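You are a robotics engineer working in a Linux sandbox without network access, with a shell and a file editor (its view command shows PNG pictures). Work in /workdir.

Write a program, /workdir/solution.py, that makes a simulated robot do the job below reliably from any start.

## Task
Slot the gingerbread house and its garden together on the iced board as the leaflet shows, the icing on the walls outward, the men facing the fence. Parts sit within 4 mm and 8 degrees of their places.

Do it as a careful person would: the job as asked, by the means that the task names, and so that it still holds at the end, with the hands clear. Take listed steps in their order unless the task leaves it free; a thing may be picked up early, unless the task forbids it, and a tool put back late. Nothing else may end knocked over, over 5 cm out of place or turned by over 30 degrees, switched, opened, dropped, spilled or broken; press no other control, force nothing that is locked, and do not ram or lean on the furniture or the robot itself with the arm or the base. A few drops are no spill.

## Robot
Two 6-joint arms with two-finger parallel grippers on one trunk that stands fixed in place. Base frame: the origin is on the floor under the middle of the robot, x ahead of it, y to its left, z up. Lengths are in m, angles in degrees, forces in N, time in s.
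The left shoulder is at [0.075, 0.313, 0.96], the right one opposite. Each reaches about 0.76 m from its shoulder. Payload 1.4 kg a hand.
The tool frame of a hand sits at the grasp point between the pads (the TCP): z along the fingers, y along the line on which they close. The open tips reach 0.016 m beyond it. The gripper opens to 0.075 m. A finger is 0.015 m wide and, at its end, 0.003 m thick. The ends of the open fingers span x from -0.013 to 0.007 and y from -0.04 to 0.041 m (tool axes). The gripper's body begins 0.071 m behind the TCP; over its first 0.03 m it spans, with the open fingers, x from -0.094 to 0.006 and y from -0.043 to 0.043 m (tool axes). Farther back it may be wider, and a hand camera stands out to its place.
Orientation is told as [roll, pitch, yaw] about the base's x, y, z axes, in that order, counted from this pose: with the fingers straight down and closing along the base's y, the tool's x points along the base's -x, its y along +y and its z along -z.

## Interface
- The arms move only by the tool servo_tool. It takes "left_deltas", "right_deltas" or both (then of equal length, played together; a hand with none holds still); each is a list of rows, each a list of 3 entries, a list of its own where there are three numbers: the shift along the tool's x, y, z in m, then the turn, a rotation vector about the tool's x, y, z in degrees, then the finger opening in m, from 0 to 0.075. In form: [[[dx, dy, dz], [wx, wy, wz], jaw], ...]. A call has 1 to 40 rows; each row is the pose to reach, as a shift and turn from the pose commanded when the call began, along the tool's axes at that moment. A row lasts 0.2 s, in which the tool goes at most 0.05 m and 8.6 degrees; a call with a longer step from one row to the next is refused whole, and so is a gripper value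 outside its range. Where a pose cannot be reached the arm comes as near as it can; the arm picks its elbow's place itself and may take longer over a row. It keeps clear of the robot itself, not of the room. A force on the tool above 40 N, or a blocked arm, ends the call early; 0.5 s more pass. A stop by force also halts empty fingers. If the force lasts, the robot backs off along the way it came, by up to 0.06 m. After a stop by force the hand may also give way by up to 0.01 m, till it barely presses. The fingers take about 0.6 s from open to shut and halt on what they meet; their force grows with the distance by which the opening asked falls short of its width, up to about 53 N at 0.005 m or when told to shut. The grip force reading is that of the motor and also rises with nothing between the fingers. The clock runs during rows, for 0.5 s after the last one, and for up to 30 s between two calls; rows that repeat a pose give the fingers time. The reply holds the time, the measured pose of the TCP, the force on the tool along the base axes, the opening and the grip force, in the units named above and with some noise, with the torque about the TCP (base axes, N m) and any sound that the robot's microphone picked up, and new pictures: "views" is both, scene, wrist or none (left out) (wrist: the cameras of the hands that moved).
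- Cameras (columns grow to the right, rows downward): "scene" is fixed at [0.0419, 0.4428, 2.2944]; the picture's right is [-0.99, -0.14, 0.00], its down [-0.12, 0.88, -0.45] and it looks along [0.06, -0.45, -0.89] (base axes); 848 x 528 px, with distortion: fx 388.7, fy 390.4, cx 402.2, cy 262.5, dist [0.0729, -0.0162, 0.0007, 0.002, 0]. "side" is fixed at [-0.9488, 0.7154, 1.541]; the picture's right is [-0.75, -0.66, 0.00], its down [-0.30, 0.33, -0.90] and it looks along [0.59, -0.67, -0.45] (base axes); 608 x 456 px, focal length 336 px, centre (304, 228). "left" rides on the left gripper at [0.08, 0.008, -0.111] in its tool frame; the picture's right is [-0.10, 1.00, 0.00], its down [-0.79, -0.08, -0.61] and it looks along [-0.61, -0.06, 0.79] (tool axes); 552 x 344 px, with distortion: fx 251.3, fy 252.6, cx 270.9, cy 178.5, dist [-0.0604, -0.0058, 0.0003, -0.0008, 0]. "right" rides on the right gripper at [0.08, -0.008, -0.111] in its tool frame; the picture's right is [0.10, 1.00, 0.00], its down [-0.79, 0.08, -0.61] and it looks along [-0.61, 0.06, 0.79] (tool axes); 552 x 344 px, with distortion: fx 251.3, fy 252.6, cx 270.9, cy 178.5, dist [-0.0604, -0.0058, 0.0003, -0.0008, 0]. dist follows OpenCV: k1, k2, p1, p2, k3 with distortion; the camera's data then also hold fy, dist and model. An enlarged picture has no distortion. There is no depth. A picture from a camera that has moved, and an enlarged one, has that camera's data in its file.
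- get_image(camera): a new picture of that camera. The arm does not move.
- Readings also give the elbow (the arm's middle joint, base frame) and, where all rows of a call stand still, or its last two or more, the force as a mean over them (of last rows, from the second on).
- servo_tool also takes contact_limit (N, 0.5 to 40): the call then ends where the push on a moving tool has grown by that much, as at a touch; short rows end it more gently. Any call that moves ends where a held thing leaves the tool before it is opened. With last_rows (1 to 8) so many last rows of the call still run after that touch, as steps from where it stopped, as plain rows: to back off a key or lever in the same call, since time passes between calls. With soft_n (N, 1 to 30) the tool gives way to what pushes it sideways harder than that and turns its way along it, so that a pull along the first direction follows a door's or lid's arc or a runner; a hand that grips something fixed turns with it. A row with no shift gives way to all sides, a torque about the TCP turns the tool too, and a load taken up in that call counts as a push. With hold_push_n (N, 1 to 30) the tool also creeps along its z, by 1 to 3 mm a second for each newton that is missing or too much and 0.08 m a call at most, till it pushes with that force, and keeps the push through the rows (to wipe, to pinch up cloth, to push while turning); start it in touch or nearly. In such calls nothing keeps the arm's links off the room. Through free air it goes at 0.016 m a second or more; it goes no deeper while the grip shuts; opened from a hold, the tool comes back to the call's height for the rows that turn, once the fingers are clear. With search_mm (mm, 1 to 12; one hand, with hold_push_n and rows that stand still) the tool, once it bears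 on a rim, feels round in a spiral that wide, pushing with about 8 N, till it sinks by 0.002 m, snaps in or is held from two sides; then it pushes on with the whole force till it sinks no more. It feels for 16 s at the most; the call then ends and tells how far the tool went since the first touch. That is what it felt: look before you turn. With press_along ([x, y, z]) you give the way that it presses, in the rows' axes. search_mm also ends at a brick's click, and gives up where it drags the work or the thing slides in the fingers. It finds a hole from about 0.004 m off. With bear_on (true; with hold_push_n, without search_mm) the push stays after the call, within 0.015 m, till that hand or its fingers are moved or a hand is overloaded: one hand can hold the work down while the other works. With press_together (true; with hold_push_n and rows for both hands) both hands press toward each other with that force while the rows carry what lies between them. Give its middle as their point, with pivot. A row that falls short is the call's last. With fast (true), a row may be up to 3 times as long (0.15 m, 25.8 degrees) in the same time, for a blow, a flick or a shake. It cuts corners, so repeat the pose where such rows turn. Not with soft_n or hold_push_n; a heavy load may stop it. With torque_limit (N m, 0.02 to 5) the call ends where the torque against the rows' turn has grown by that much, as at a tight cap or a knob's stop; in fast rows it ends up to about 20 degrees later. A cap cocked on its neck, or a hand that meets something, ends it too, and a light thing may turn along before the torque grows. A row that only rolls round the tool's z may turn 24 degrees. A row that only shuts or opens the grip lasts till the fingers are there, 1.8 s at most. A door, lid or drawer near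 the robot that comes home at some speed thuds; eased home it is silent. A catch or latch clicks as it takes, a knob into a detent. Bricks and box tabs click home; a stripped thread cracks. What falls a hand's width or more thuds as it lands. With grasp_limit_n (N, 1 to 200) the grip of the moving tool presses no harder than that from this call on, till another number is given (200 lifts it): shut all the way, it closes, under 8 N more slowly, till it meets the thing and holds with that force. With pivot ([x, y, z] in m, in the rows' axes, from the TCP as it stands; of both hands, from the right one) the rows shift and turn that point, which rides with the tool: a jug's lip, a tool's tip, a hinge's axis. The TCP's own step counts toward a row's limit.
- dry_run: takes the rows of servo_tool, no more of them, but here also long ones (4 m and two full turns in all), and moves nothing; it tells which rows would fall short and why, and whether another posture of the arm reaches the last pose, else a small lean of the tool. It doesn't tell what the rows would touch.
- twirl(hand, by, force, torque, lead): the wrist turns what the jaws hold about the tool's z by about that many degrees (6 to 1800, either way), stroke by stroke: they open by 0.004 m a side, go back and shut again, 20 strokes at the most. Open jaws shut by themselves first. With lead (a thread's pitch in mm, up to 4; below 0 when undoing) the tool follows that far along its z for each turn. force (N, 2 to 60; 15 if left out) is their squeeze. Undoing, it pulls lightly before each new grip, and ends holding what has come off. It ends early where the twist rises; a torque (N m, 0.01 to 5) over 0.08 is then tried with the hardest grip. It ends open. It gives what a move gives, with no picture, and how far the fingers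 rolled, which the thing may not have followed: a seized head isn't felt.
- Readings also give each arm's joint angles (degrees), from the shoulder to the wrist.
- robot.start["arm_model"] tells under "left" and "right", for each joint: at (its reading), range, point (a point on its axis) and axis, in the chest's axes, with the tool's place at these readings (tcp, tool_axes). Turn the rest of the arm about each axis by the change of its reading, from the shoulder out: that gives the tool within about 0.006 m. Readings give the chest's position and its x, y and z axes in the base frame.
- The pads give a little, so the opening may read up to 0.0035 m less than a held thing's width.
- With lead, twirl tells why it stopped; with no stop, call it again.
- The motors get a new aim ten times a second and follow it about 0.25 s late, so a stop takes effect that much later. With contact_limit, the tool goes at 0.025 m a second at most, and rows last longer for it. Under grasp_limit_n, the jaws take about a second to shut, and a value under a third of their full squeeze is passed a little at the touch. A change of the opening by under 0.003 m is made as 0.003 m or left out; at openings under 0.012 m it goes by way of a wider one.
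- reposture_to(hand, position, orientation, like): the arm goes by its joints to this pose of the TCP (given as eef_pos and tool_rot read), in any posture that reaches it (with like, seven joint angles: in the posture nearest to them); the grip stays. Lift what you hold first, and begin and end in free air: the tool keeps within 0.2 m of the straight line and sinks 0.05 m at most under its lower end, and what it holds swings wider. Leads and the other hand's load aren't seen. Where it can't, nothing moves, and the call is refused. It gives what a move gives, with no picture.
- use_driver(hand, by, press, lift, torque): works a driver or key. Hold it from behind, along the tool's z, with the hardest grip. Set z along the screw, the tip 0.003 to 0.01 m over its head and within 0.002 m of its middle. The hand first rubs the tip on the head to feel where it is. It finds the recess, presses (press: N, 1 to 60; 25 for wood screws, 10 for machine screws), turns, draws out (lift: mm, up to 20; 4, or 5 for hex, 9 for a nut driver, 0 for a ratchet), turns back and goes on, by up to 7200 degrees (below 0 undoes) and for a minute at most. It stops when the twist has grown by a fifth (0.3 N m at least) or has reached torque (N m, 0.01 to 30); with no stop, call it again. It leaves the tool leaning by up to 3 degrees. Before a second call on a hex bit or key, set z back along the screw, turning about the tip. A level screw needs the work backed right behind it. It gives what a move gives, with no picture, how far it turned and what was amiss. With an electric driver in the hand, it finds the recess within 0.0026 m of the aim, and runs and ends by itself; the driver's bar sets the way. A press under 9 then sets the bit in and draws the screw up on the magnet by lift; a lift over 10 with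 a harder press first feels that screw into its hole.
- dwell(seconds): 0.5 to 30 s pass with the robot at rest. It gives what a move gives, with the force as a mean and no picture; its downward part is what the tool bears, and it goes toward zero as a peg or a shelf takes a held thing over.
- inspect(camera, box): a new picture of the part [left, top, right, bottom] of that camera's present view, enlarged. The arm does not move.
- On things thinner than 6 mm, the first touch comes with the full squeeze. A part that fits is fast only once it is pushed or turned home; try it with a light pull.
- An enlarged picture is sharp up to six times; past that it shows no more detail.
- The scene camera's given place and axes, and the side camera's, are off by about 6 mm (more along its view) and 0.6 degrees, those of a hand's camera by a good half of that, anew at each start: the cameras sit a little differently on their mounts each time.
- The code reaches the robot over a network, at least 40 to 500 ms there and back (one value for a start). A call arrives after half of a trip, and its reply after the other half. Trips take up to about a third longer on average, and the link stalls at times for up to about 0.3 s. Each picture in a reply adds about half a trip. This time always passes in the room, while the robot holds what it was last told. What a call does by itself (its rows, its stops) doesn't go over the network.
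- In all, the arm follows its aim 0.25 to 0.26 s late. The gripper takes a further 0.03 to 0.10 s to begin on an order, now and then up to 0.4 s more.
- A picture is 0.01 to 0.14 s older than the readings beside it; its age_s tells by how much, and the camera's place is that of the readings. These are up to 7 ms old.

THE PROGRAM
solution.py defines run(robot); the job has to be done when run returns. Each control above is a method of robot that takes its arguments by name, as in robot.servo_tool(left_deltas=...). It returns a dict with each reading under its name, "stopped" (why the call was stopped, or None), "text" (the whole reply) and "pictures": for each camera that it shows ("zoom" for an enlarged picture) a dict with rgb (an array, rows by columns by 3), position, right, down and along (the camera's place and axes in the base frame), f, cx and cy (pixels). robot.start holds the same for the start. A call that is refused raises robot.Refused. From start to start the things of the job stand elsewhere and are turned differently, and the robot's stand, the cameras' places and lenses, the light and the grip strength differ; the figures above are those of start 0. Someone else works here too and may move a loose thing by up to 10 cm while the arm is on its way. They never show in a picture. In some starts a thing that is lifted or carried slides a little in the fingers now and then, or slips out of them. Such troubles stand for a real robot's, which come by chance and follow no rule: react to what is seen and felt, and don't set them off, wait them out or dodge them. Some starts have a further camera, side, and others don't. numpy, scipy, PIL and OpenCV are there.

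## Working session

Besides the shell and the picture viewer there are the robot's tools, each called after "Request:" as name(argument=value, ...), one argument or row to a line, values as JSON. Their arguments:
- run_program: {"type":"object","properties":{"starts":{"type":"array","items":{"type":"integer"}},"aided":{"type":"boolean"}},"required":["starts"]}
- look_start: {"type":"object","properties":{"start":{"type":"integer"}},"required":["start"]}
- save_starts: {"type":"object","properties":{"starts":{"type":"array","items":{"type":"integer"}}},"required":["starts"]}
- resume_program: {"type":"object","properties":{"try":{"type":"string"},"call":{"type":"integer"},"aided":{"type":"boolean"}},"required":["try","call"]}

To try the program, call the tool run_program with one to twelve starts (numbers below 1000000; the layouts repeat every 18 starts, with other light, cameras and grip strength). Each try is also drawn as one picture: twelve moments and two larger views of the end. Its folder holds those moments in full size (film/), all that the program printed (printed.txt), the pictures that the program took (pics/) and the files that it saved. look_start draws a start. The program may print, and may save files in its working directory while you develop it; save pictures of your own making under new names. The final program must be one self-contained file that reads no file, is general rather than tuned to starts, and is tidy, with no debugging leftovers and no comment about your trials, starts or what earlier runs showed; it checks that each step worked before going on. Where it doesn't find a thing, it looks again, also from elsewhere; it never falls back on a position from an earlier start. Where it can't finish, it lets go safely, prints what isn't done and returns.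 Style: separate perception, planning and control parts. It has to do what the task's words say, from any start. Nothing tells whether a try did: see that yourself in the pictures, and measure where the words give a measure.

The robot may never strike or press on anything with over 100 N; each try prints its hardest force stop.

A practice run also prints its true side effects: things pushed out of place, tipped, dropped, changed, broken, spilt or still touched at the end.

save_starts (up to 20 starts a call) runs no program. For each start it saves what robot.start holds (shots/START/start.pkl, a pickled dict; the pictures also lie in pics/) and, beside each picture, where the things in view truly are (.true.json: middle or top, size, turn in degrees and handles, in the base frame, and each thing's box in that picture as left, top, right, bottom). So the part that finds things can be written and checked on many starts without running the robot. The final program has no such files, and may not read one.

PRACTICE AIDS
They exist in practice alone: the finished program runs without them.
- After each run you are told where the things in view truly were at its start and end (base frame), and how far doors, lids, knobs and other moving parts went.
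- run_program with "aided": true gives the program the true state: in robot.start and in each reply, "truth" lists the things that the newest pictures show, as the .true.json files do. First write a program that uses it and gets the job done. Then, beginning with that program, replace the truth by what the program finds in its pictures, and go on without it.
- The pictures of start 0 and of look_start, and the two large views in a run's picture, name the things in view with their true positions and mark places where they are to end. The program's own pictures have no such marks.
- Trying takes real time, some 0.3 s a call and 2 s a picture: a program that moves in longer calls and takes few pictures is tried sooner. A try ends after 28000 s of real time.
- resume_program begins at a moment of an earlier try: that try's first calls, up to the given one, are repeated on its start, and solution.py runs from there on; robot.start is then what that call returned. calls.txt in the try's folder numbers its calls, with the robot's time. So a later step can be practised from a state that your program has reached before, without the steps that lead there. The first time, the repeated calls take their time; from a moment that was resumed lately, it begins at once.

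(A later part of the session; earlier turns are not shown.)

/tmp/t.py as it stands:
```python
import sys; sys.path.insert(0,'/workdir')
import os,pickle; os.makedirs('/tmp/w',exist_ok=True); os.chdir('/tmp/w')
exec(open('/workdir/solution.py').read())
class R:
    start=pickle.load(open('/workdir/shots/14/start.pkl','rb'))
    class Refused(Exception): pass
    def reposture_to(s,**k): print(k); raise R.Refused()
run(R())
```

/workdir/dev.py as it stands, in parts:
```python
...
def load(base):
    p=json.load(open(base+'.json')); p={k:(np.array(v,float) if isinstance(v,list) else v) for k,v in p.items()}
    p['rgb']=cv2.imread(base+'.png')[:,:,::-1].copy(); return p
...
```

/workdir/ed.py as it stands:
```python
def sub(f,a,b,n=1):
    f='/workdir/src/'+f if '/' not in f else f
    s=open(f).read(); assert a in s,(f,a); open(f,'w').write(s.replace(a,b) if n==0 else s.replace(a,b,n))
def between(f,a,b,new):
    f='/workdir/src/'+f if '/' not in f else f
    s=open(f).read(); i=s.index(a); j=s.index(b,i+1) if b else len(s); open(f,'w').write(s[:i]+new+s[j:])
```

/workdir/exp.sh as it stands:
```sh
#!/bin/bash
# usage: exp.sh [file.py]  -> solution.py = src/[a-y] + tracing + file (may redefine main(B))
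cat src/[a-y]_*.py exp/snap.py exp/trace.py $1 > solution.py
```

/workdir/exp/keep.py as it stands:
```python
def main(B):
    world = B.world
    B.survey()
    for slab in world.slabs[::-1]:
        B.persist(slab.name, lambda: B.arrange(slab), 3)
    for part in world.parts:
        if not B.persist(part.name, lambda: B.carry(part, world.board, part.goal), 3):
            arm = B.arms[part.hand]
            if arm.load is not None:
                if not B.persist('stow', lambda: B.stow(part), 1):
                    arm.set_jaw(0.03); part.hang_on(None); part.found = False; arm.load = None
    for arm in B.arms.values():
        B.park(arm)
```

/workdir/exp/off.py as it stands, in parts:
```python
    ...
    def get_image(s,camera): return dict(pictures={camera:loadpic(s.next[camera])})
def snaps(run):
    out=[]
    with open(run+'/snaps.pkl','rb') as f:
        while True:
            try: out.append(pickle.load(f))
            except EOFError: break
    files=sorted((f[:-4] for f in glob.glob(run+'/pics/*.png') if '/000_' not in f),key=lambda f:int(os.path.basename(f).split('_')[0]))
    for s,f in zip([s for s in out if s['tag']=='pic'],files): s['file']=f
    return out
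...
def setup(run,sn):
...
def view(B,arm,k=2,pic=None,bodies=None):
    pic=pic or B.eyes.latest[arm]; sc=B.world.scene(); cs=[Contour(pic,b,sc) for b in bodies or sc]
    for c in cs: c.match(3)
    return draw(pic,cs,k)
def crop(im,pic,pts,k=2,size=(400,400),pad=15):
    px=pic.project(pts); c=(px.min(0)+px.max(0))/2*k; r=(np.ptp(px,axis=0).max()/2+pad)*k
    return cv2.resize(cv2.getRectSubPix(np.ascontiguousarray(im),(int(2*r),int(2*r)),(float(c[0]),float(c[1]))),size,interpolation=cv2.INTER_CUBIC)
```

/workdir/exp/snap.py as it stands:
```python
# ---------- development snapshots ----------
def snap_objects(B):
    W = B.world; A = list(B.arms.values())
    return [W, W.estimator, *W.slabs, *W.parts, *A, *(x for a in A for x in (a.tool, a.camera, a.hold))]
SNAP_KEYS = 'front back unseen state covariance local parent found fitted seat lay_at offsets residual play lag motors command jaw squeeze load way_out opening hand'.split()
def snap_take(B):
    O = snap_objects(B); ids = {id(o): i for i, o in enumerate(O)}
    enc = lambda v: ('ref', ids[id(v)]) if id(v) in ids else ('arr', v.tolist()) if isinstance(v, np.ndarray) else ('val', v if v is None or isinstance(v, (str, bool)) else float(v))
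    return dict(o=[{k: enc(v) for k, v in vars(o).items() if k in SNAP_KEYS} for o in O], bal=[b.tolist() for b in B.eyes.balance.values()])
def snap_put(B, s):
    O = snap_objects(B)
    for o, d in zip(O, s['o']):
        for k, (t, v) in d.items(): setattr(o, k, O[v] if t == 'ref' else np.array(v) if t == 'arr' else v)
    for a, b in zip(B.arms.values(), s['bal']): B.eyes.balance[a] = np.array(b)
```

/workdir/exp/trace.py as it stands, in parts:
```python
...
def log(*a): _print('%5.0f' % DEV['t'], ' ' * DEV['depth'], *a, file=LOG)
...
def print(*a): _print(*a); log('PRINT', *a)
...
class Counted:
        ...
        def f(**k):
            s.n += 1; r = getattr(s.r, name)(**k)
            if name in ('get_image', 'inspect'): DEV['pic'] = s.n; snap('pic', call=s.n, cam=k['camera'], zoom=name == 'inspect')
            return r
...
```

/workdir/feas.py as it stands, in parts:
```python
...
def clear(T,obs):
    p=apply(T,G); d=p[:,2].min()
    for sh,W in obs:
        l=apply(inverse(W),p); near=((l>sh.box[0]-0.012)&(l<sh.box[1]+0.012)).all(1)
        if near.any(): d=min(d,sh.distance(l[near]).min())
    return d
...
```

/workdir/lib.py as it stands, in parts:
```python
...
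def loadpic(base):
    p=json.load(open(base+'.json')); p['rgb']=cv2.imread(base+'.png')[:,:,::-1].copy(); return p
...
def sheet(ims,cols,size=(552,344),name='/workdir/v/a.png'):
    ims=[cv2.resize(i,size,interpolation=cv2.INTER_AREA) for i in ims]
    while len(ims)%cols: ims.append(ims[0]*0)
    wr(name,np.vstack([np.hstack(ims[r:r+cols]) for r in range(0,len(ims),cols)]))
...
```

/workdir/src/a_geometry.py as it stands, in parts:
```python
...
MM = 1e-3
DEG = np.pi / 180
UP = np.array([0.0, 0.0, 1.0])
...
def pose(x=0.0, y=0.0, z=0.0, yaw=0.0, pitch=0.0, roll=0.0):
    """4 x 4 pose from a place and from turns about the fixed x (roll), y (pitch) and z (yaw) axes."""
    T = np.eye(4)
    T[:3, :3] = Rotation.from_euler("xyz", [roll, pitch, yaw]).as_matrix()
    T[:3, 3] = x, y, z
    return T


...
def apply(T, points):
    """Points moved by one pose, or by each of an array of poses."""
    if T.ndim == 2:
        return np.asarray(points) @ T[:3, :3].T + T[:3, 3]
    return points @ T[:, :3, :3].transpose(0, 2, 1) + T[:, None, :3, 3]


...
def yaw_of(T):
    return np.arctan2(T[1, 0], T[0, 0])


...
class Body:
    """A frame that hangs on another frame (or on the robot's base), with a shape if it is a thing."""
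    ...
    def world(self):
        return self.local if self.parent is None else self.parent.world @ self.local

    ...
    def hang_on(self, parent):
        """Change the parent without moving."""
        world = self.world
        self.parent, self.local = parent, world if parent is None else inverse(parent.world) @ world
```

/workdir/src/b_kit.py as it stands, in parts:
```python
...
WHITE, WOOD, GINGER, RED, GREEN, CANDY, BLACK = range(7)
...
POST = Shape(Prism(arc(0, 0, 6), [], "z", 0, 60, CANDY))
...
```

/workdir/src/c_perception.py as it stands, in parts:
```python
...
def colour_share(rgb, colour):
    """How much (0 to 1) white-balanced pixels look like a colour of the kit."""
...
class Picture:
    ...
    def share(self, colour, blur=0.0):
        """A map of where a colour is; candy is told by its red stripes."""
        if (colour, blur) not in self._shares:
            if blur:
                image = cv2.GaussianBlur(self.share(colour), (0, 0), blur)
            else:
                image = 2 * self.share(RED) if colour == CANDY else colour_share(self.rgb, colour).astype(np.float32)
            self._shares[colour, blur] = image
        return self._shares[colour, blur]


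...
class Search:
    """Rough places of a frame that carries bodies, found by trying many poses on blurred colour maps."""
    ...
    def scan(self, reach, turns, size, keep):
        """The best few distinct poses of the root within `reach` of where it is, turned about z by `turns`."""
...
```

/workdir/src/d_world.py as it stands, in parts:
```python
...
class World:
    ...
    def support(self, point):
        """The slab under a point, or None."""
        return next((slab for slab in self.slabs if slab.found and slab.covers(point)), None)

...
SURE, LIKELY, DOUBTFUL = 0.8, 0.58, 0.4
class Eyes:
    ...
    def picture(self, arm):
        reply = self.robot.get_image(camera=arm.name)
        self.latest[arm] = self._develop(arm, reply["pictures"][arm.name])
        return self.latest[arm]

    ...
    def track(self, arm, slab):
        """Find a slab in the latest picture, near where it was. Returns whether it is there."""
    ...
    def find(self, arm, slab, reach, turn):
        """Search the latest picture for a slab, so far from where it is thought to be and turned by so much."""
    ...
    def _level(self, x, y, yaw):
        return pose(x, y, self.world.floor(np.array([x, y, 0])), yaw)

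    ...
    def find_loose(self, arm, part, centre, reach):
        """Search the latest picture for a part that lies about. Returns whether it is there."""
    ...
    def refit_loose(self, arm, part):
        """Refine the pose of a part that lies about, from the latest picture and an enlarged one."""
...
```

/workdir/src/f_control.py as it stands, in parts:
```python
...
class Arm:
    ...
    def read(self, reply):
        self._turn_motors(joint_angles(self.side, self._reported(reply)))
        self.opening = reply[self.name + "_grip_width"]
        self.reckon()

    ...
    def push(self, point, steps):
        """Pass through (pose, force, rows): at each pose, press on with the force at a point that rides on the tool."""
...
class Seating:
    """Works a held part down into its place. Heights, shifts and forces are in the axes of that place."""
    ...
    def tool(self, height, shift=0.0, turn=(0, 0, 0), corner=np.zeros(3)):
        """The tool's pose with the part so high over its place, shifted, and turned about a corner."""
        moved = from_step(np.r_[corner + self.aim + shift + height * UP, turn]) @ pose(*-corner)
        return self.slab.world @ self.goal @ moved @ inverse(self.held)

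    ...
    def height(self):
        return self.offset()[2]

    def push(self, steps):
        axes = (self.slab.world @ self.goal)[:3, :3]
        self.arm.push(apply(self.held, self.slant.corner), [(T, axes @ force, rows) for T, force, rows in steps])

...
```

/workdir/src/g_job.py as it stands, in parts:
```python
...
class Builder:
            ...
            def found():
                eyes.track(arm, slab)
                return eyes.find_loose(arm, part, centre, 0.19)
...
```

```bash
cd /workdir && python - <<'E'
import re
s=open('exp/off.py').read()
s=s.replace("""def snaps(run):""","""    def inspect(s,camera,box):
        d=loadpic(s.next[camera]); l,t,r,b=box; k=552/(r-l); f=d['f']*k; cx=(d['cx']-l)*k; cy=(d['cy']-t)*k
        K=np.array([[d['f'],0,d['cx']-.5],[0,d.get('fy',d['f']),d['cy']-.5],[0,0,1]]); K2=np.array([[f,0,cx-.5],[0,f,cy-.5],[0,0,1]])
        m=cv2.initUndistortRectifyMap(K,np.array(d['dist']),None,K2,(552,int((b-t)*k)),cv2.CV_32FC1)
        return dict(pictures=dict(zoom=dict(rgb=cv2.remap(d['rgb'],*m,cv2.INTER_CUBIC),f=f,cx=cx,cy=cy)))
def snaps(run):""")
open('exp/off.py','w').write(s)
E
cat > /tmp/p1.py <<'E'
exec(open('/workdir/exp/off.py').read())
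run='/workdir/runs/021_start%s'%sys.argv[1]; S=[s for s in snaps(run) if s['tag']=='pic' and not s['zoom']]
print(len(S))
# loose parts in the survey pictures
for sn in S[:7]:
    B,arm=setup(run,sn); W=B.world; B.eyes.picture(arm)
    rack=W.racks[arm.name]
    if not rack.found:
        rack.local=pose(0.53,0.35*arm.side,W.table+rack.height,-90*DEG); ok=B.eyes.find(arm,rack,.15,36*DEG)
        if not ok: print(sn['call'],'no rack'); continue
    else: B.eyes.track(arm,rack)
    for part in W.parts:
        if part.hand==arm.name and part.lies:
            t=time.time(); r=B.eyes.find_loose(arm,part,apply(rack.world,np.array([45*arm.side,-170,0])*MM),.19)
            print(sn['call'],part.name,r,part.world[:3,3],'%.0f'%(yaw_of(part.world)/DEG),'%.1fs'%(time.time()-t), r and B.eyes.refit_loose(arm,part), part.world[:3,3])
E
python /tmp/p1.py 14; python /tmp/p1.py 1
```

```text
136
5 no rack
7 left roof True [0.2609 0.3294 0.7568] -88 3.7s False [0.2609 0.3294 0.7568]
10 no rack
12 right roof True [ 0.2592 -0.4122  0.7546] 138 3.6s True [ 0.2569 -0.4113  0.7551]
12 ridge stick False [0. 0. 0.] 0 0.8s False [0. 0. 0.]
14 right roof False [ 0.2571 -0.4128  0.7515] 137 3.7s False [ 0.2571 -0.4128  0.7515]
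14 ridge stick False [ 0.2341 -0.2827  0.7688] 162 0.8s False [ 0.2341 -0.2827  0.7688]
29 right roof False [ 0.2596 -0.4123  0.7518] 137 3.7s False [ 0.2596 -0.4123  0.7518]
29 ridge stick False [ 0.2362 -0.2823  0.769 ] 162 0.8s False [ 0.2362 -0.2823  0.769 ]
31 right roof False [ 0.2595 -0.412   0.7518] 137 3.6s False [ 0.2595 -0.412   0.7518]
31 ridge stick False [ 0.2362 -0.282   0.769 ] 162 0.7s False [ 0.2362 -0.282   0.769 ]
123
5 no rack
7 left roof True [0.3316 0.3198 0.7566] -92 3.8s False [0.3316 0.3198 0.7566]
9 left roof True [0.3344 0.3177 0.7559] -92 3.6s False [0.3344 0.3177 0.7559]
12 right roof True [ 0.3147 -0.3933  0.7558] -92 3.5s False [ 0.3147 -0.3933  0.7558]
12 ridge stick False [0. 0. 0.] 0 1.0s False [0. 0. 0.]
14 right roof True [ 0.299  -0.4008  0.7589] -91 3.6s False [ 0.299  -0.4008  0.7589]
14 ridge stick True [ 0.257  -0.2659  0.7649] 39 0.9s True [ 0.2569 -0.2659  0.7648]
16 right roof True [ 0.3031 -0.4022  0.7586] -92 3.8s False [ 0.3031 -0.4022  0.7586]
16 ridge stick True [ 0.259  -0.2677  0.7646] 39 0.8s False [ 0.259  -0.2677  0.7646]
18 right roof False [ 0.3041 -0.4022  0.7572] -92 3.2s False [ 0.3041 -0.4022  0.7572]
18 ridge stick False [ 0.2569 -0.2702  0.7683] 39 0.7s False [ 0.2569 -0.2702  0.7683]
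```

```bash
cd /workdir && cat > /tmp/p1.py <<'E'
exec(open('/workdir/exp/off.py').read())
_b=best_of; Q=[]
def best_of(fits):
    fits=list(fits); Q.append('/'.join('%.2f'%f.score for f in fits)); return _b(fits)
run='/workdir/runs/021_start%s'%sys.argv[1]; S=[s for s in snaps(run) if s['tag']=='pic' and not s['zoom']]
ims=[]
for sn in S:
  if sn['call'] in map(int,sys.argv[2:]):
    B,arm=setup(run,sn); W=B.world; B.eyes.picture(arm)
    rack=W.racks[arm.name]
    if not rack.found:
        rack.local=pose(0.53,0.35*arm.side,W.table+rack.height,-90*DEG); ok=B.eyes.find(arm,rack,.15,36*DEG)
    else: B.eyes.track(arm,rack)
    for part in W.parts:
        if part.hand==arm.name and part.lies:
            Q.clear(); r=B.eyes.find_loose(arm,part,apply(rack.world,np.array([45*arm.side,-170,0])*MM),.19)
            print(sn['call'],part.name,r,Q); Q.clear()
            if r: print('   ',B.eyes.refit_loose(arm,part),Q)
    ims.append(view(B,arm))
sheet(ims,2,(828,516))
E
python /tmp/p1.py 14 7 12 14 29
```

```text
7 left roof True ['0.91/0.78', '0.74/0.37', '0.27/0.23', '0.91/0.74/0.27']
    False ['0.64/0.55', '0.64/0.53']
12 right roof True ['0.69/0.72', '0.46/0.55', '0.36/0.11', '0.72/0.55/0.36']
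    True ['0.65/0.51', '0.65/0.51']
12 ridge stick False ['0.07/0.00', '0.07/0.00', '0.07/0.00', '0.07/0.07/0.07']
14 right roof False ['0.07/0.00', '0.07/0.00', '0.07/0.00', '0.07/0.07/0.07']
14 ridge stick False ['']
29 right roof False ['0.10/0.03', '0.07/0.00', '0.07/0.00', '0.10/0.07/0.07']
29 ridge stick False ['']
```

View /workdir/v/a.png

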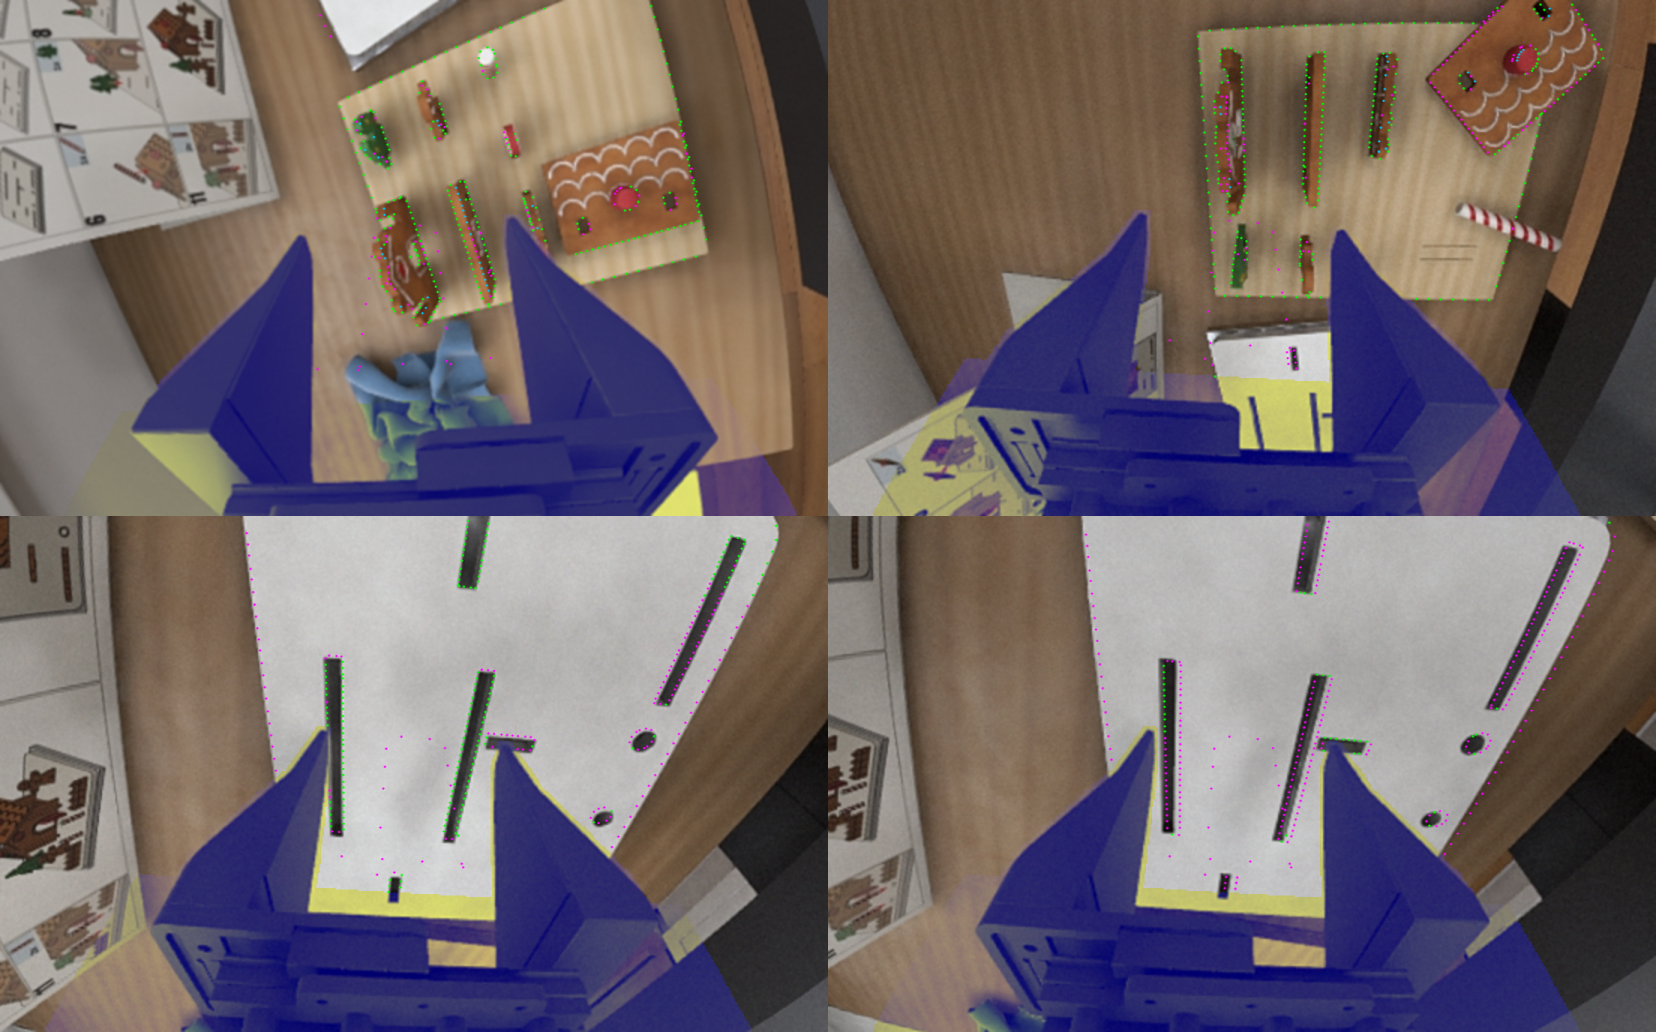

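```bash
cd /workdir && python - <<'E'
import json,glob
for n in range(18):
    T={}
    for f in glob.glob(f'shots/{n}/pics/*.true.json'):
        d=json.load(open(f)); d=d if isinstance(d,list) else d.get('things',d)
        for t in d:
            if 'roof' in t['name']: T[tuple(t['centre'])]=(t['yaw'],t.get('tilt'))
    print(n,T)
E
cat > /tmp/p2.py <<'E'
exec(open('/workdir/exp/off.py').read())
run='/workdir/runs/021_start14'; S=[s for s in snaps(run) if s['tag']=='pic' and not s['zoom']]
sn=[s for s in S if s['call']==12][0]
B,arm=setup(run,sn); W=B.world; pic=B.eyes.picture(arm); rack=W.racks['right']
rack.local=pose(0.53,0.35*arm.side,W.table+rack.height,-90*DEG); B.eyes.find(arm,rack,.15,36*DEG)
part=W.parts[7]; frame=Body('f'); centre=apply(rack.world,np.array([-45,-170,0])*MM)
part.parent,part.local,frame.local=frame,part.kind.lying[0],B.eyes._level(*centre[:2],0)
for T in Search(pic,frame,[part],[part]).scan(.19,part.kind.bearings,7*MM,5): print(T[:3,3],yaw_of(T)/DEG)
r=(np.clip(pic.share(RED),0,1)*255).astype('u1')
sheet([np.dstack([r]*3),np.clip(pic.rgb,0,255).astype('u1')],2,(828,516))
E
python /tmp/p2.py
```

```text
0 {(0.374, 0.375, 0.769): (-90.0, 0), (0.322, -0.351, 0.769): (27.0, 0)}
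1 {(0.324, 0.325, 0.769): (-90.0, 0), (0.323, -0.391, 0.769): (-89.0, 0)}
2 {(0.268, 0.428, 0.769): (101.0, 0), (0.223, -0.345, 0.769): (11.0, 0)}
3 {(0.321, 0.281, 0.769): (-168.0, 0), (0.32, -0.372, 0.769): (-88.0, 0)}
4 {(0.315, 0.446, 0.769): (33.0, 0), (0.27, -0.34, 0.769): (34.0, 0)}
5 {(0.324, 0.325, 0.769): (-90.0, 0), (0.277, -0.43, 0.769): (150.0, 0)}
6 {(0.416, 0.36, 0.767): (5.0, 15), (0.363, -0.47, 0.769): (148.0, 0)}
7 {(0.324, 0.325, 0.769): (-90.0, 0), (0.254, -0.424, 0.769): (150.0, 0)}
8 {(0.418, 0.415, 0.769): (162.0, 0), (0.397, -0.304, 0.769): (171.0, 0)}
9 {(0.324, 0.325, 0.769): (-90.0, 0), (0.31, -0.358, 0.769): (-173.0, 0)}
10 {(0.274, 0.375, 0.769): (-90.0, 0), (0.225, -0.294, 0.769): (88.0, 0)}
11 {(0.374, 0.325, 0.769): (-90.0, 0), (0.326, -0.336, 0.769): (9.0, 0)}
12 {(0.27, 0.382, 0.769): (-162.0, 0), (0.225, -0.408, 0.769): (172.0, 0)}
13 {(0.424, 0.225, 0.769): (-90.0, 0), (0.411, -0.519, 0.769): (76.0, 0)}
14 {(0.274, 0.325, 0.769): (-90.0, 0), (0.245, -0.411, 0.769): (136.0, 0)}
15 {(0.274, 0.375, 0.769): (-90.0, 0), (0.252, -0.359, 0.769): (-90.0, 0)}
16 {(0.324, 0.425, 0.769): (-90.0, 0), (0.273, -0.244, 0.769): (101.0, 0)}
17 {(0.367, 0.317, 0.769): (105.0, 0), (0.375, -0.393, 0.769): (65.0, 0)}
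[ 0.2888 -0.397   0.7558] 29.999999999999996
[ 0.2888 -0.425   0.7558] 160.0
[ 0.2258 -0.404   0.7558] 160.0
[ 0.2258 -0.432   0.7558] 29.999999999999996
[ 0.2188 -0.418   0.7558] 0.0
```

View /workdir/v/a.png

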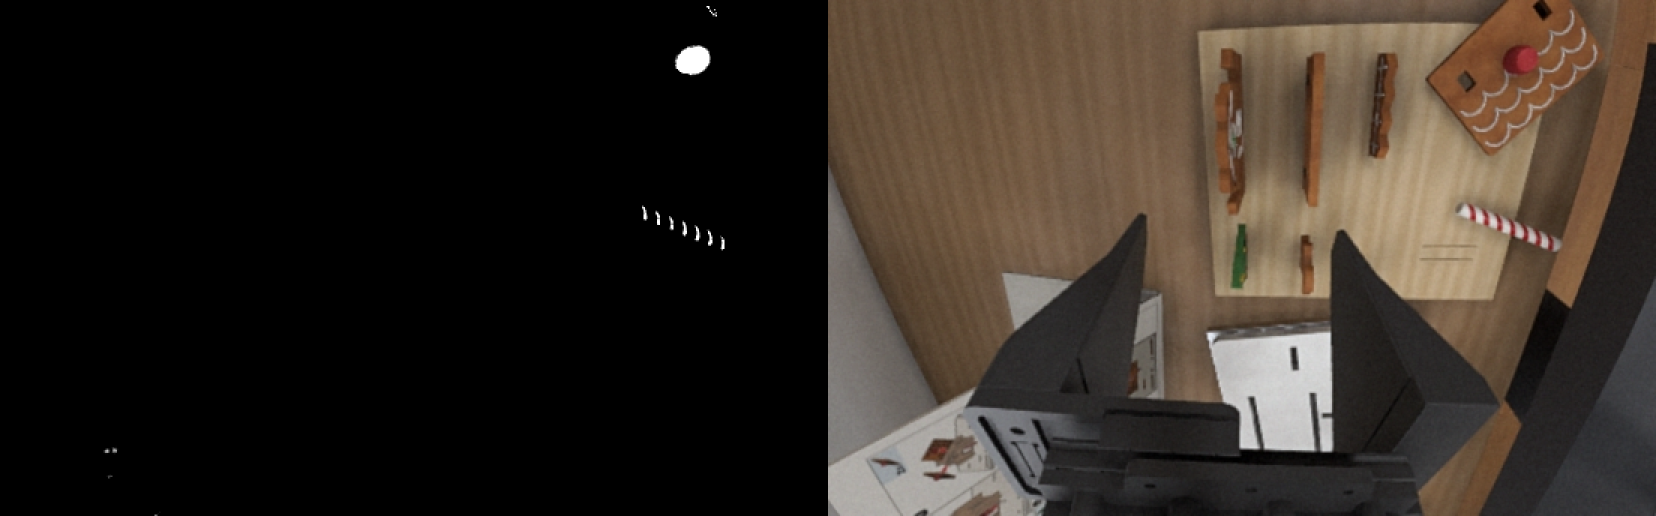

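```bash
cd /workdir && python - <<'E'
from ed import *
sub('c_perception.py','''            else:
                image = 2 * self.share(RED) if colour == CANDY else colour_share(self.rgb, colour).astype(np.float32)
''','''            elif colour == CANDY:
                red, white = (self.share(each, self.focal[0] / 90) for each in (RED, WHITE))
                image = np.minimum(5 * red, 2.5 * white).clip(max=1)
            else:
                image = colour_share(self.rgb, colour).astype(np.float32)
''')
sub('c_perception.py','candy is told by its red stripes','candy is where red and white are close together')
E
cat > /tmp/p1.py <<'E'
exec(open('/workdir/exp/off.py').read())
_b=best_of; Q=[]
def best_of(fits):
    fits=list(fits); Q.append('/'.join('%.2f'%f.score for f in fits)); return _b(fits)
ims=[]
for run,calls in (('021_start14',(7,12)),('021_start1',(7,12,14)),('021_start10',range(6,15)),('021_start15',range(6,15))):
 run='/workdir/runs/'+run; S=[s for s in snaps(run) if s['tag']=='pic' and not s['zoom']]
 for sn in S:
  if sn['call'] in calls:
    B,arm=setup(run,sn); W=B.world; pic=B.eyes.picture(arm)
    rack=W.racks[arm.name]
    if not rack.found:
        rack.local=pose(0.53,0.35*arm.side,W.table+rack.height,-90*DEG); ok=B.eyes.find(arm,rack,.15,36*DEG)
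    else: ok=B.eyes.track(arm,rack)
    if not ok: continue
    for part in W.parts:
        if part.hand==arm.name and part.lies:
            Q.clear(); r=B.eyes.find_loose(arm,part,apply(rack.world,np.array([45*arm.side,-170,0])*MM),.19)
            print(run[-2:],sn['call'],part.name,r,Q[:-1]); Q.clear()
            if r: ims.append(crop(view(B,arm,4),pic,apply(part.world,part.shape.sparse),4))
sheet(ims,5,(330,330))
E
python /tmp/p1.py
```

```text
14 7 left roof True ['0.91/0.78', '0.74/0.37', '0.27/0.23']
14 12 right roof True ['0.69/0.72', '0.46/0.55', '0.36/0.11']
14 12 ridge stick True ['0.89/0.76', '0.75/0.65', '0.70/0.64']
t1 7 left roof True ['0.68/0.63', '0.51/0.40', '0.33/0.22']
t1 14 right roof True ['0.77/0.56', '0.07/0.12', '0.51/0.17']
t1 14 ridge stick True ['0.81/0.78', '0.53/0.56', '0.61/0.57']
10 7 left roof True ['0.78/0.76', '0.68/0.40', '0.28/0.14']
10 12 right roof True ['0.74/0.68', '0.40/0.51', '0.30/0.28']
10 12 ridge stick False ['0.36/0.50', '0.41/0.15', '0.21/0.21']
10 14 right roof True ['0.89/0.82', '0.29/0.35', '0.48/0.46']
10 14 ridge stick False ['0.09/0.23', '0.07/0.10', '0.09/0.15']
15 7 left roof True ['0.89/0.84', '0.42/0.48', '0.24/0.25']
15 12 right roof True ['0.70/0.43', '0.37/0.44', '0.25/0.32']
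15 12 ridge stick True ['0.84/0.81', '0.66/0.47', '0.76/0.55']
```

View /workdir/v/a.png

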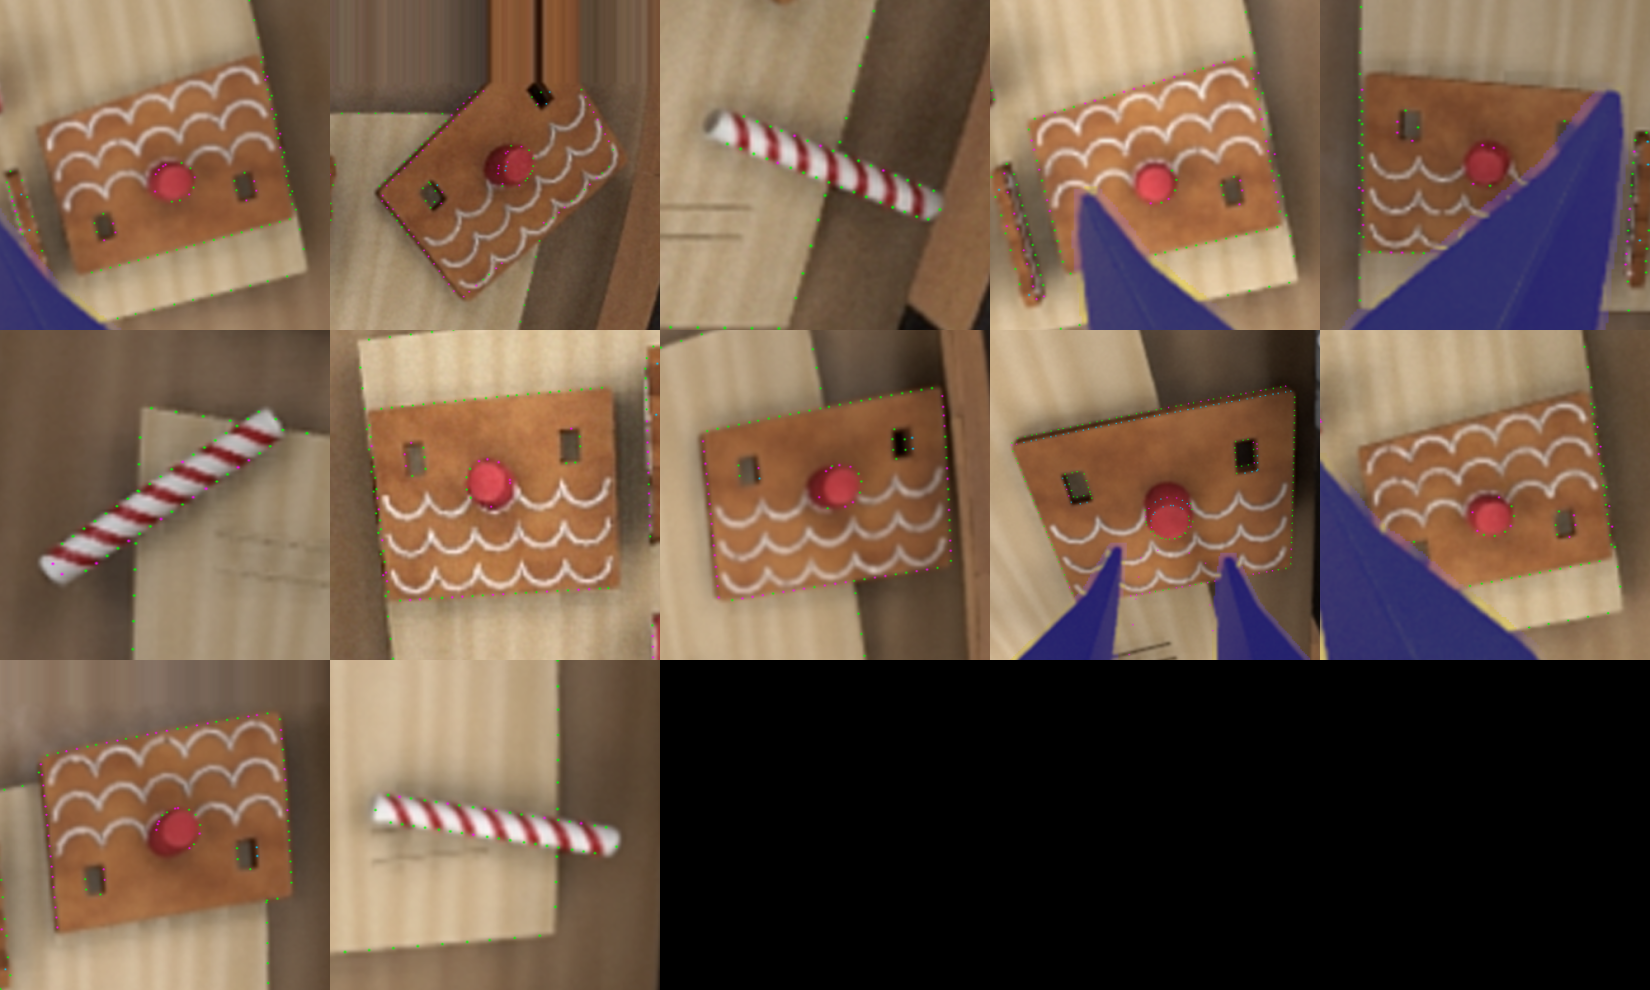

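```bash
cd /workdir && python - <<'E'
from ed import *
between('d_world.py','        fit = best_of(found)\n        if fit is not None and fit.score > LIKELY + 0.07','    def find_loose','''        fit = best_of(found)
        if fit is None or fit.score < LIKELY:
            return False
        part.parent, part.local, part.found, part.seat = None, found[fit], True, None
        part.hang_on(self.world.support(part.middle))
        return True

''')
E
cat > exp/e4.py <<'E'
_wh = Seating.work_home
def work_home(self):
    r = _wh(self)
    if self.part.shape is POST and self.slab.name == 'board' and self.height() < 0.009:
        for f in (3, 6, 10, 15, 22):
            self.push([(self.tool(self.height() - 0.002), -f * UP, 4)]); log('FIRM', f, '%.1f' % (self.height() / MM), DEV['reply'][self.arm.name + '_ft_force'])
        self.push([(self.tool(self.height()), 0 * UP, 4)]); log('FIRM', 0, '%.1f' % (self.height() / MM))
        return True
    return r
Seating.work_home = work_home
E
cat exp/keep.py >> exp/e4.py; ./exp.sh exp/e4.py; timeout 300 python /tmp/t.py 2>&1 | tail -2; cp -r src src_022
```

```text
AttributeError: 'R' object has no attribute 'servo_tool'
t 0 calls 2 real 2 cpu 3 fitted: 0000000000000000
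```

Request:
run_program(
  starts=[14,3,12,17,9],
)

```text
start 14: the program ran to its end; ended at 905 s after 490 calls; force stops 0; side effects: none; picture: runs/022_start14/film.png
truly, at the start (base frame, m): iced cake board middle [0.376, -0.021, 0.752], turned -82.0 degrees; door gable middle [0.464, 0.325, 0.807], turned -90.0 degrees; window gable middle [0.464, -0.365, 0.807], turned -90.0 degrees; gingerbread wall middle [0.404, 0.325, 0.781], turned -90.0 degrees; gingerbread wall middle [0.404, -0.365, 0.781], turned -90.0 degrees; gingerbread door middle [0.349, 0.255, 0.774], turned -90.0 degrees; short tree biscuit middle [0.464, 0.21, 0.779], turned -90.0 degrees; tall tree biscuit middle [0.464, -0.25, 0.788], turned -90.0 degrees; gingerbread man middle [0.404, 0.21, 0.784], turned -90.0 degrees; gingerbread man middle [0.404, -0.25, 0.784], turned -90.0 degrees; gingerbread fence middle [0.349, 0.34, 0.768], turned -90.0 degrees; gingerbread fence middle [0.349, -0.38, 0.768], turned -90.0 degrees; short peppermint stick middle [0.349, 0.19, 0.775], turned -90.0 degrees; short peppermint stick middle [0.349, -0.23, 0.775], turned -90.0 degrees; gingerbread roof middle [0.274, 0.325, 0.769], turned -90.0 degrees; gingerbread roof middle [0.245, -0.411, 0.769], turned 136.0 degrees
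truly, at the end (base frame, m): iced cake board middle [0.347, -0.022, 0.752], turned -76.0 degrees; door gable middle [0.356, -0.02, 0.814], turned -76.0 degrees; window gable middle [0.426, -0.002, 0.814], turned 104.0 degrees; gingerbread wall middle [0.378, 0.027, 0.8], turned -166.0 degrees; gingerbread wall middle [0.398, -0.05, 0.8], turned 14.0 degrees; gingerbread door middle [0.349, 0.255, 0.774], turned -90.0 degrees; short tree biscuit middle [0.353, 0.091, 0.786], turned -76.0 degrees; tall tree biscuit middle [0.353, 0.09, 0.807], turned 14.0 degrees; gingerbread man middle [0.285, 0.034, 0.791], turned -75.0 degrees; gingerbread man middle [0.392, -0.121, 0.791], turned -76.0 degrees; gingerbread fence middle [0.237, 0.041, 0.775], turned -76.0 degrees; gingerbread fence middle [0.28, -0.126, 0.781], turned -75.0 degrees; short peppermint stick middle [0.349, 0.19, 0.775], turned -90.0 degrees; short peppermint stick middle [0.349, -0.23, 0.775], turned -90.0 degrees; gingerbread roof middle [0.383, 0.066, 0.809], turned 106.0 degrees; gingerbread roof middle [0.401, -0.091, 0.808], turned -79.0 degrees
right wall: it does not go in
door: the left arm stopped (it fell short)
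door: the left arm stopped (it fell short)
door: the left arm stopped (it fell short)
left roof: it does not sit in its place
left roof: it is not where it was
left roof: it is not where it was
right roof: it does not sit in its place
right roof: it is not where it was
right roof: it is not where it was
ridge stick: no grip reaches it
ridge stick: no grip reaches it
ridge stick: no grip reaches it
left post: it is not where it was
left post: it is not where it was
left post: it is not where it was
right post: it is not where it was
right post: it is not where it was
right post: it is not where it was
t 905 calls 374 real 1465 cpu 86 fitted: 1111000011111100

start 3: the program ran to its end; ended at 874 s after 472 calls; force stops 0; side effects: none; picture: runs/022_start3/film.png
truly, at the start (base frame, m): iced cake board middle [0.433, -0.01, 0.752], turned -93.0 degrees; door gable middle [0.514, 0.325, 0.807], turned -90.0 degrees; window gable middle [0.51, -0.367, 0.807], turned -88.0 degrees; gingerbread wall middle [0.454, 0.325, 0.781], turned -90.0 degrees; gingerbread wall middle [0.45, -0.368, 0.781], turned -88.0 degrees; gingerbread door middle [0.399, 0.255, 0.774], turned -90.0 degrees; short tree biscuit middle [0.514, 0.21, 0.779], turned -90.0 degrees; tall tree biscuit middle [0.507, -0.252, 0.788], turned -88.0 degrees; gingerbread man middle [0.454, 0.21, 0.784], turned -90.0 degrees; gingerbread man middle [0.447, -0.253, 0.784], turned -88.0 degrees; gingerbread fence middle [0.399, 0.34, 0.768], turned -90.0 degrees; gingerbread fence middle [0.395, -0.385, 0.768], turned -88.0 degrees; short peppermint stick middle [0.399, 0.19, 0.775], turned -90.0 degrees; short peppermint stick middle [0.391, -0.235, 0.775], turned -88.0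 degrees; gingerbread roof middle [0.321, 0.281, 0.769], turned -168.0 degrees; gingerbread roof middle [0.32, -0.372, 0.769], turned -88.0 degrees
truly, at the end (base frame, m): iced cake board middle [0.343, -0.035, 0.752], turned -73.0 degrees; door gable middle [0.348, -0.033, 0.815], turned -73.0 degrees; window gable middle [0.417, -0.011, 0.815], turned 107.0 degrees; gingerbread wall middle [0.371, 0.015, 0.8], turned -163.0 degrees; gingerbread wall middle [0.395, -0.061, 0.8], turned 17.0 degrees; gingerbread door middle [0.333, -0.059, 0.781], turned -162.0 degrees; short tree biscuit middle [0.346, 0.08, 0.786], turned -73.0 degrees; tall tree biscuit middle [0.346, 0.079, 0.807], turned 17.0 degrees; gingerbread man middle [0.279, 0.019, 0.791], turned -72.0 degrees; gingerbread man middle [0.394, -0.133, 0.791], turned -72.0 degrees; gingerbread fence middle [0.232, 0.022, 0.775], turned -73.0 degrees; gingerbread fence middle [0.284, -0.145, 0.781], turned -73.0 degrees; short peppermint stick middle [0.399, 0.19, 0.775], turned -90.0 degrees; short peppermint stick middle [0.391, -0.235, 0.775], turned -88.0 degrees; gingerbread roof middle [0.371, 0.019, 0.857], turned 107.0 degrees; gingerbread roof middle [0.396, -0.063, 0.857], turned -73.0 degrees
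ridge stick: the right arm stopped (it fell short)
left post: it is not where it was
left post: it is not where it was
left post: it is not where it was
right post: it is not where it was
right post: it is not where it was
right post: it is not where it was
t 874 calls 354 real 1328 cpu 68 fitted: 1111111111111100

start 12: the program ran to its end; ended at 1246 s after 643 calls; force stops 0; side effects: none; picture: runs/022_start12/film.png
truly, at the start (base frame, m): iced cake board middle [0.328, -0.015, 0.752], turned -178.0 degrees; door gable middle [0.464, 0.325, 0.807], turned -90.0 degrees; window gable middle [0.442, -0.391, 0.807], turned -104.0 degrees; gingerbread wall middle [0.404, 0.325, 0.781], turned -90.0 degrees; gingerbread wall middle [0.384, -0.377, 0.781], turned -104.0 degrees; gingerbread door middle [0.349, 0.255, 0.774], turned -90.0 degrees; short tree biscuit middle [0.464, 0.21, 0.779], turned -90.0 degrees; tall tree biscuit middle [0.47, -0.28, 0.788], turned -104.0 degrees; gingerbread man middle [0.404, 0.21, 0.784], turned -90.0 degrees; gingerbread man middle [0.412, -0.265, 0.784], turned -104.0 degrees; gingerbread fence middle [0.349, 0.34, 0.768], turned -90.0 degrees; gingerbread fence middle [0.327, -0.378, 0.768], turned -104.0 degrees; short peppermint stick middle [0.349, 0.19, 0.775], turned -90.0 degrees; short peppermint stick middle [0.363, -0.232, 0.775], turned -104.0 degrees; gingerbread roof middle [0.27, 0.382, 0.769], turned -162.0 degrees; gingerbread roof middle [0.225, -0.408, 0.769], turned 172.0 degrees
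truly, at the end (base frame, m): iced cake board middle [0.36, -0.017, 0.752], turned -71.0 degrees; door gable middle [0.37, -0.014, 0.814], turned -71.0 degrees; window gable middle [0.437, 0.01, 0.814], turned 109.0 degrees; gingerbread wall middle [0.387, 0.034, 0.8], turned -161.0 degrees; gingerbread wall middle [0.414, -0.04, 0.8], turned 19.0 degrees; gingerbread door middle [0.35, -0.04, 0.781], turned -161.0 degrees; short tree biscuit middle [0.461, 0.214, 0.779], turned -91.0 degrees; tall tree biscuit middle [0.358, 0.096, 0.814], turned -161.0 degrees; gingerbread man middle [0.294, 0.034, 0.791], turned -71.0 degrees; gingerbread man middle [0.414, -0.113, 0.791], turned -71.0 degrees; gingerbread fence middle [0.246, 0.036, 0.775], turned -71.0 degrees; gingerbread fence middle [0.304, -0.131, 0.775], turned -71.0 degrees; short peppermint stick middle [0.345, 0.196, 0.775], turned -90.0 degrees; short peppermint stick middle [0.364, -0.238, 0.775], turned -104.0 degrees; gingerbread roof middle [0.386, 0.097, 0.776], turned 109.0 degrees; gingerbread roof middle [0.421, -0.042, 0.857], turned -71.0 degrees
board: the fingers have met something
right wall: it does not go in
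left roof: it does not sit in its place
left roof: it is not where it was
left roof: it is not where it was
ridge stick: it does not sit in its place
ridge stick: it is not where it was
ridge stick: it is not where it was
short tree: it does not go in
short tree: it does not go in
short tree: it does not go in
left fence: it does not go in
left post: it is not where it was
left post: it is not where it was
left post: it is not where it was
right post: it is not where it was
right post: it is not where it was
right post: it is not where it was
t 1246 calls 505 real 2502 cpu 124 fitted: 1111101001111100

start 17: the program ran to its end; ended at 1017 s after 583 calls; force stops 0; side effects: none; picture: runs/022_start17/film.png
truly, at the start (base frame, m): iced cake board middle [0.503, -0.016, 0.752], turned -90.0 degrees; door gable middle [0.564, 0.325, 0.807], turned -90.0 degrees; window gable middle [0.574, -0.35, 0.807], turned -87.0 degrees; gingerbread wall middle [0.504, 0.325, 0.781], turned -90.0 degrees; gingerbread wall middle [0.514, -0.353, 0.781], turned -87.0 degrees; gingerbread door middle [0.449, 0.255, 0.774], turned -90.0 degrees; short tree biscuit middle [0.564, 0.21, 0.779], turned -90.0 degrees; tall tree biscuit middle [0.567, -0.235, 0.788], turned -87.0 degrees; gingerbread man middle [0.504, 0.21, 0.784], turned -90.0 degrees; gingerbread man middle [0.507, -0.239, 0.784], turned -87.0 degrees; gingerbread fence middle [0.449, 0.34, 0.768], turned -90.0 degrees; gingerbread fence middle [0.46, -0.372, 0.768], turned -87.0 degrees; short peppermint stick middle [0.449, 0.19, 0.775], turned -90.0 degrees; short peppermint stick middle [0.451, -0.222, 0.775], turned -87.0 degrees; gingerbread roof middle [0.367, 0.317, 0.769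], turned 105.0 degrees; gingerbread roof middle [0.375, -0.393, 0.769], turned 65.0 degrees
truly, at the end (base frame, m): iced cake board middle [0.337, -0.012, 0.752], turned -73.0 degrees; door gable middle [0.34, -0.011, 0.815], turned -73.0 degrees; window gable middle [0.409, 0.011, 0.814], turned 106.0 degrees; gingerbread wall middle [0.362, 0.048, 0.8], turned -178.0 degrees; gingerbread wall middle [0.387, -0.038, 0.8], turned 17.0 degrees; gingerbread door middle [0.326, -0.034, 0.781], turned -162.0 degrees; short tree biscuit middle [0.339, 0.103, 0.786], turned -73.0 degrees; tall tree biscuit middle [0.339, 0.103, 0.807], turned 17.0 degrees; gingerbread man middle [0.273, 0.042, 0.791], turned -72.0 degrees; gingerbread man middle [0.388, -0.109, 0.791], turned -73.0 degrees; gingerbread fence middle [0.388, 0.28, 0.78], turned -78.0 degrees; gingerbread fence middle [0.277, -0.123, 0.775], turned -73.0 degrees; short peppermint stick middle [0.384, 0.191, 0.775], turned -88.0 degrees; short peppermint stick middle [0.389, -0.217, 0.775], turned -88.0 degrees; gingerbread roof middle [0.367, 0.054, 0.856], turned 87.0 degrees; gingerbread roof middle [0.387, -0.041, 0.857], turned -73.0 degrees
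board: the fingers have met something
board: the board has been moved
left roof: it does not sit in its place
left roof: it is not where it was
left roof: it is not where it was
ridge stick: the fingers shut to 17 mm instead of 12
ridge stick: the fingers shut to 17 mm instead of 12
ridge stick: the fingers shut to 17 mm instead of 12
right man: it does not go in
left fence: the left arm stopped (stopped in row 5 (left hand): the held thing left the tool; the commanded pose is now the measured one)
left fence: the left fence is nowhere to be seen
left fence: the left fence is nowhere to be seen
left post: it is not where it was
left post: it is not where it was
left post: it is not where it was
right post: it is not where it was
right post: it is not where it was
right post: it is not where it was
t 1017 calls 453 real 1617 cpu 93 fitted: 1111101011110100

start 9: the program ran to its end; ended at 54 s after 20 calls; force stops 0; side effects: none; picture: runs/022_start9/film.png
truly, at the start (base frame, m): iced cake board middle [0.396, -0.035, 0.752], turned -172.0 degrees; door gable middle [0.514, 0.325, 0.807], turned -90.0 degrees; window gable middle [0.499, -0.366, 0.807], turned -89.0 degrees; gingerbread wall middle [0.454, 0.325, 0.781], turned -90.0 degrees; gingerbread wall middle [0.439, -0.367, 0.781], turned -89.0 degrees; gingerbread door middle [0.399, 0.255, 0.774], turned -90.0 degrees; short tree biscuit middle [0.514, 0.21, 0.779], turned -90.0 degrees; tall tree biscuit middle [0.496, -0.251, 0.788], turned -89.0 degrees; gingerbread man middle [0.454, 0.21, 0.784], turned -90.0 degrees; gingerbread man middle [0.436, -0.252, 0.784], turned -89.0 degrees; gingerbread fence middle [0.399, 0.34, 0.768], turned -90.0 degrees; gingerbread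 fence middle [0.384, -0.384, 0.768], turned -89.0 degrees; short peppermint stick middle [0.399, 0.19, 0.775], turned -90.0 degrees; short peppermint stick middle [0.38, -0.234, 0.775], turned -89.0 degrees; gingerbread roof middle [0.324, 0.325, 0.769], turned -90.0 degrees; gingerbread roof middle [0.31, -0.358, 0.769], turned -173.0 degrees
truly, at the end (base frame, m): iced cake board middle [0.396, -0.035, 0.752], turned -172.0 degrees; door gable middle [0.514, 0.325, 0.807], turned -90.0 degrees; window gable middle [0.499, -0.366, 0.807], turned -89.0 degrees; gingerbread wall middle [0.454, 0.325, 0.781], turned -90.0 degrees; gingerbread wall middle [0.439, -0.367, 0.781], turned -89.0 degrees; gingerbread door middle [0.399, 0.255, 0.774], turned -90.0 degrees; short tree biscuit middle [0.514, 0.21, 0.779], turned -90.0 degrees; tall tree biscuit middle [0.496, -0.251, 0.788], turned -89.0 degrees; gingerbread man middle [0.454, 0.21, 0.784], turned -90.0 degrees; gingerbread man middle [0.436, -0.252, 0.784], turned -89.0 degrees; gingerbread fence middle [0.399, 0.34, 0.768], turned -90.0 degrees; gingerbread fence middle [0.384, -0.384, 0.768], turned -89.0 degrees; short peppermint stick middle [0.399, 0.19, 0.775], turned -90.0 degrees; short peppermint stick middle [0.38, -0.234, 0.775], turned -89.0 degrees; gingerbread roof middle [0.324, 0.325, 0.769], turned -90.0 degrees; gingerbread roof middle [0.31, -0.358, 0.769], turned -173.0 degrees
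<run_path>.Setback: the ridge stick is nowhere to be seen
t 54 calls 14 real 72 cpu 21 fitted: 0000000000000000
```

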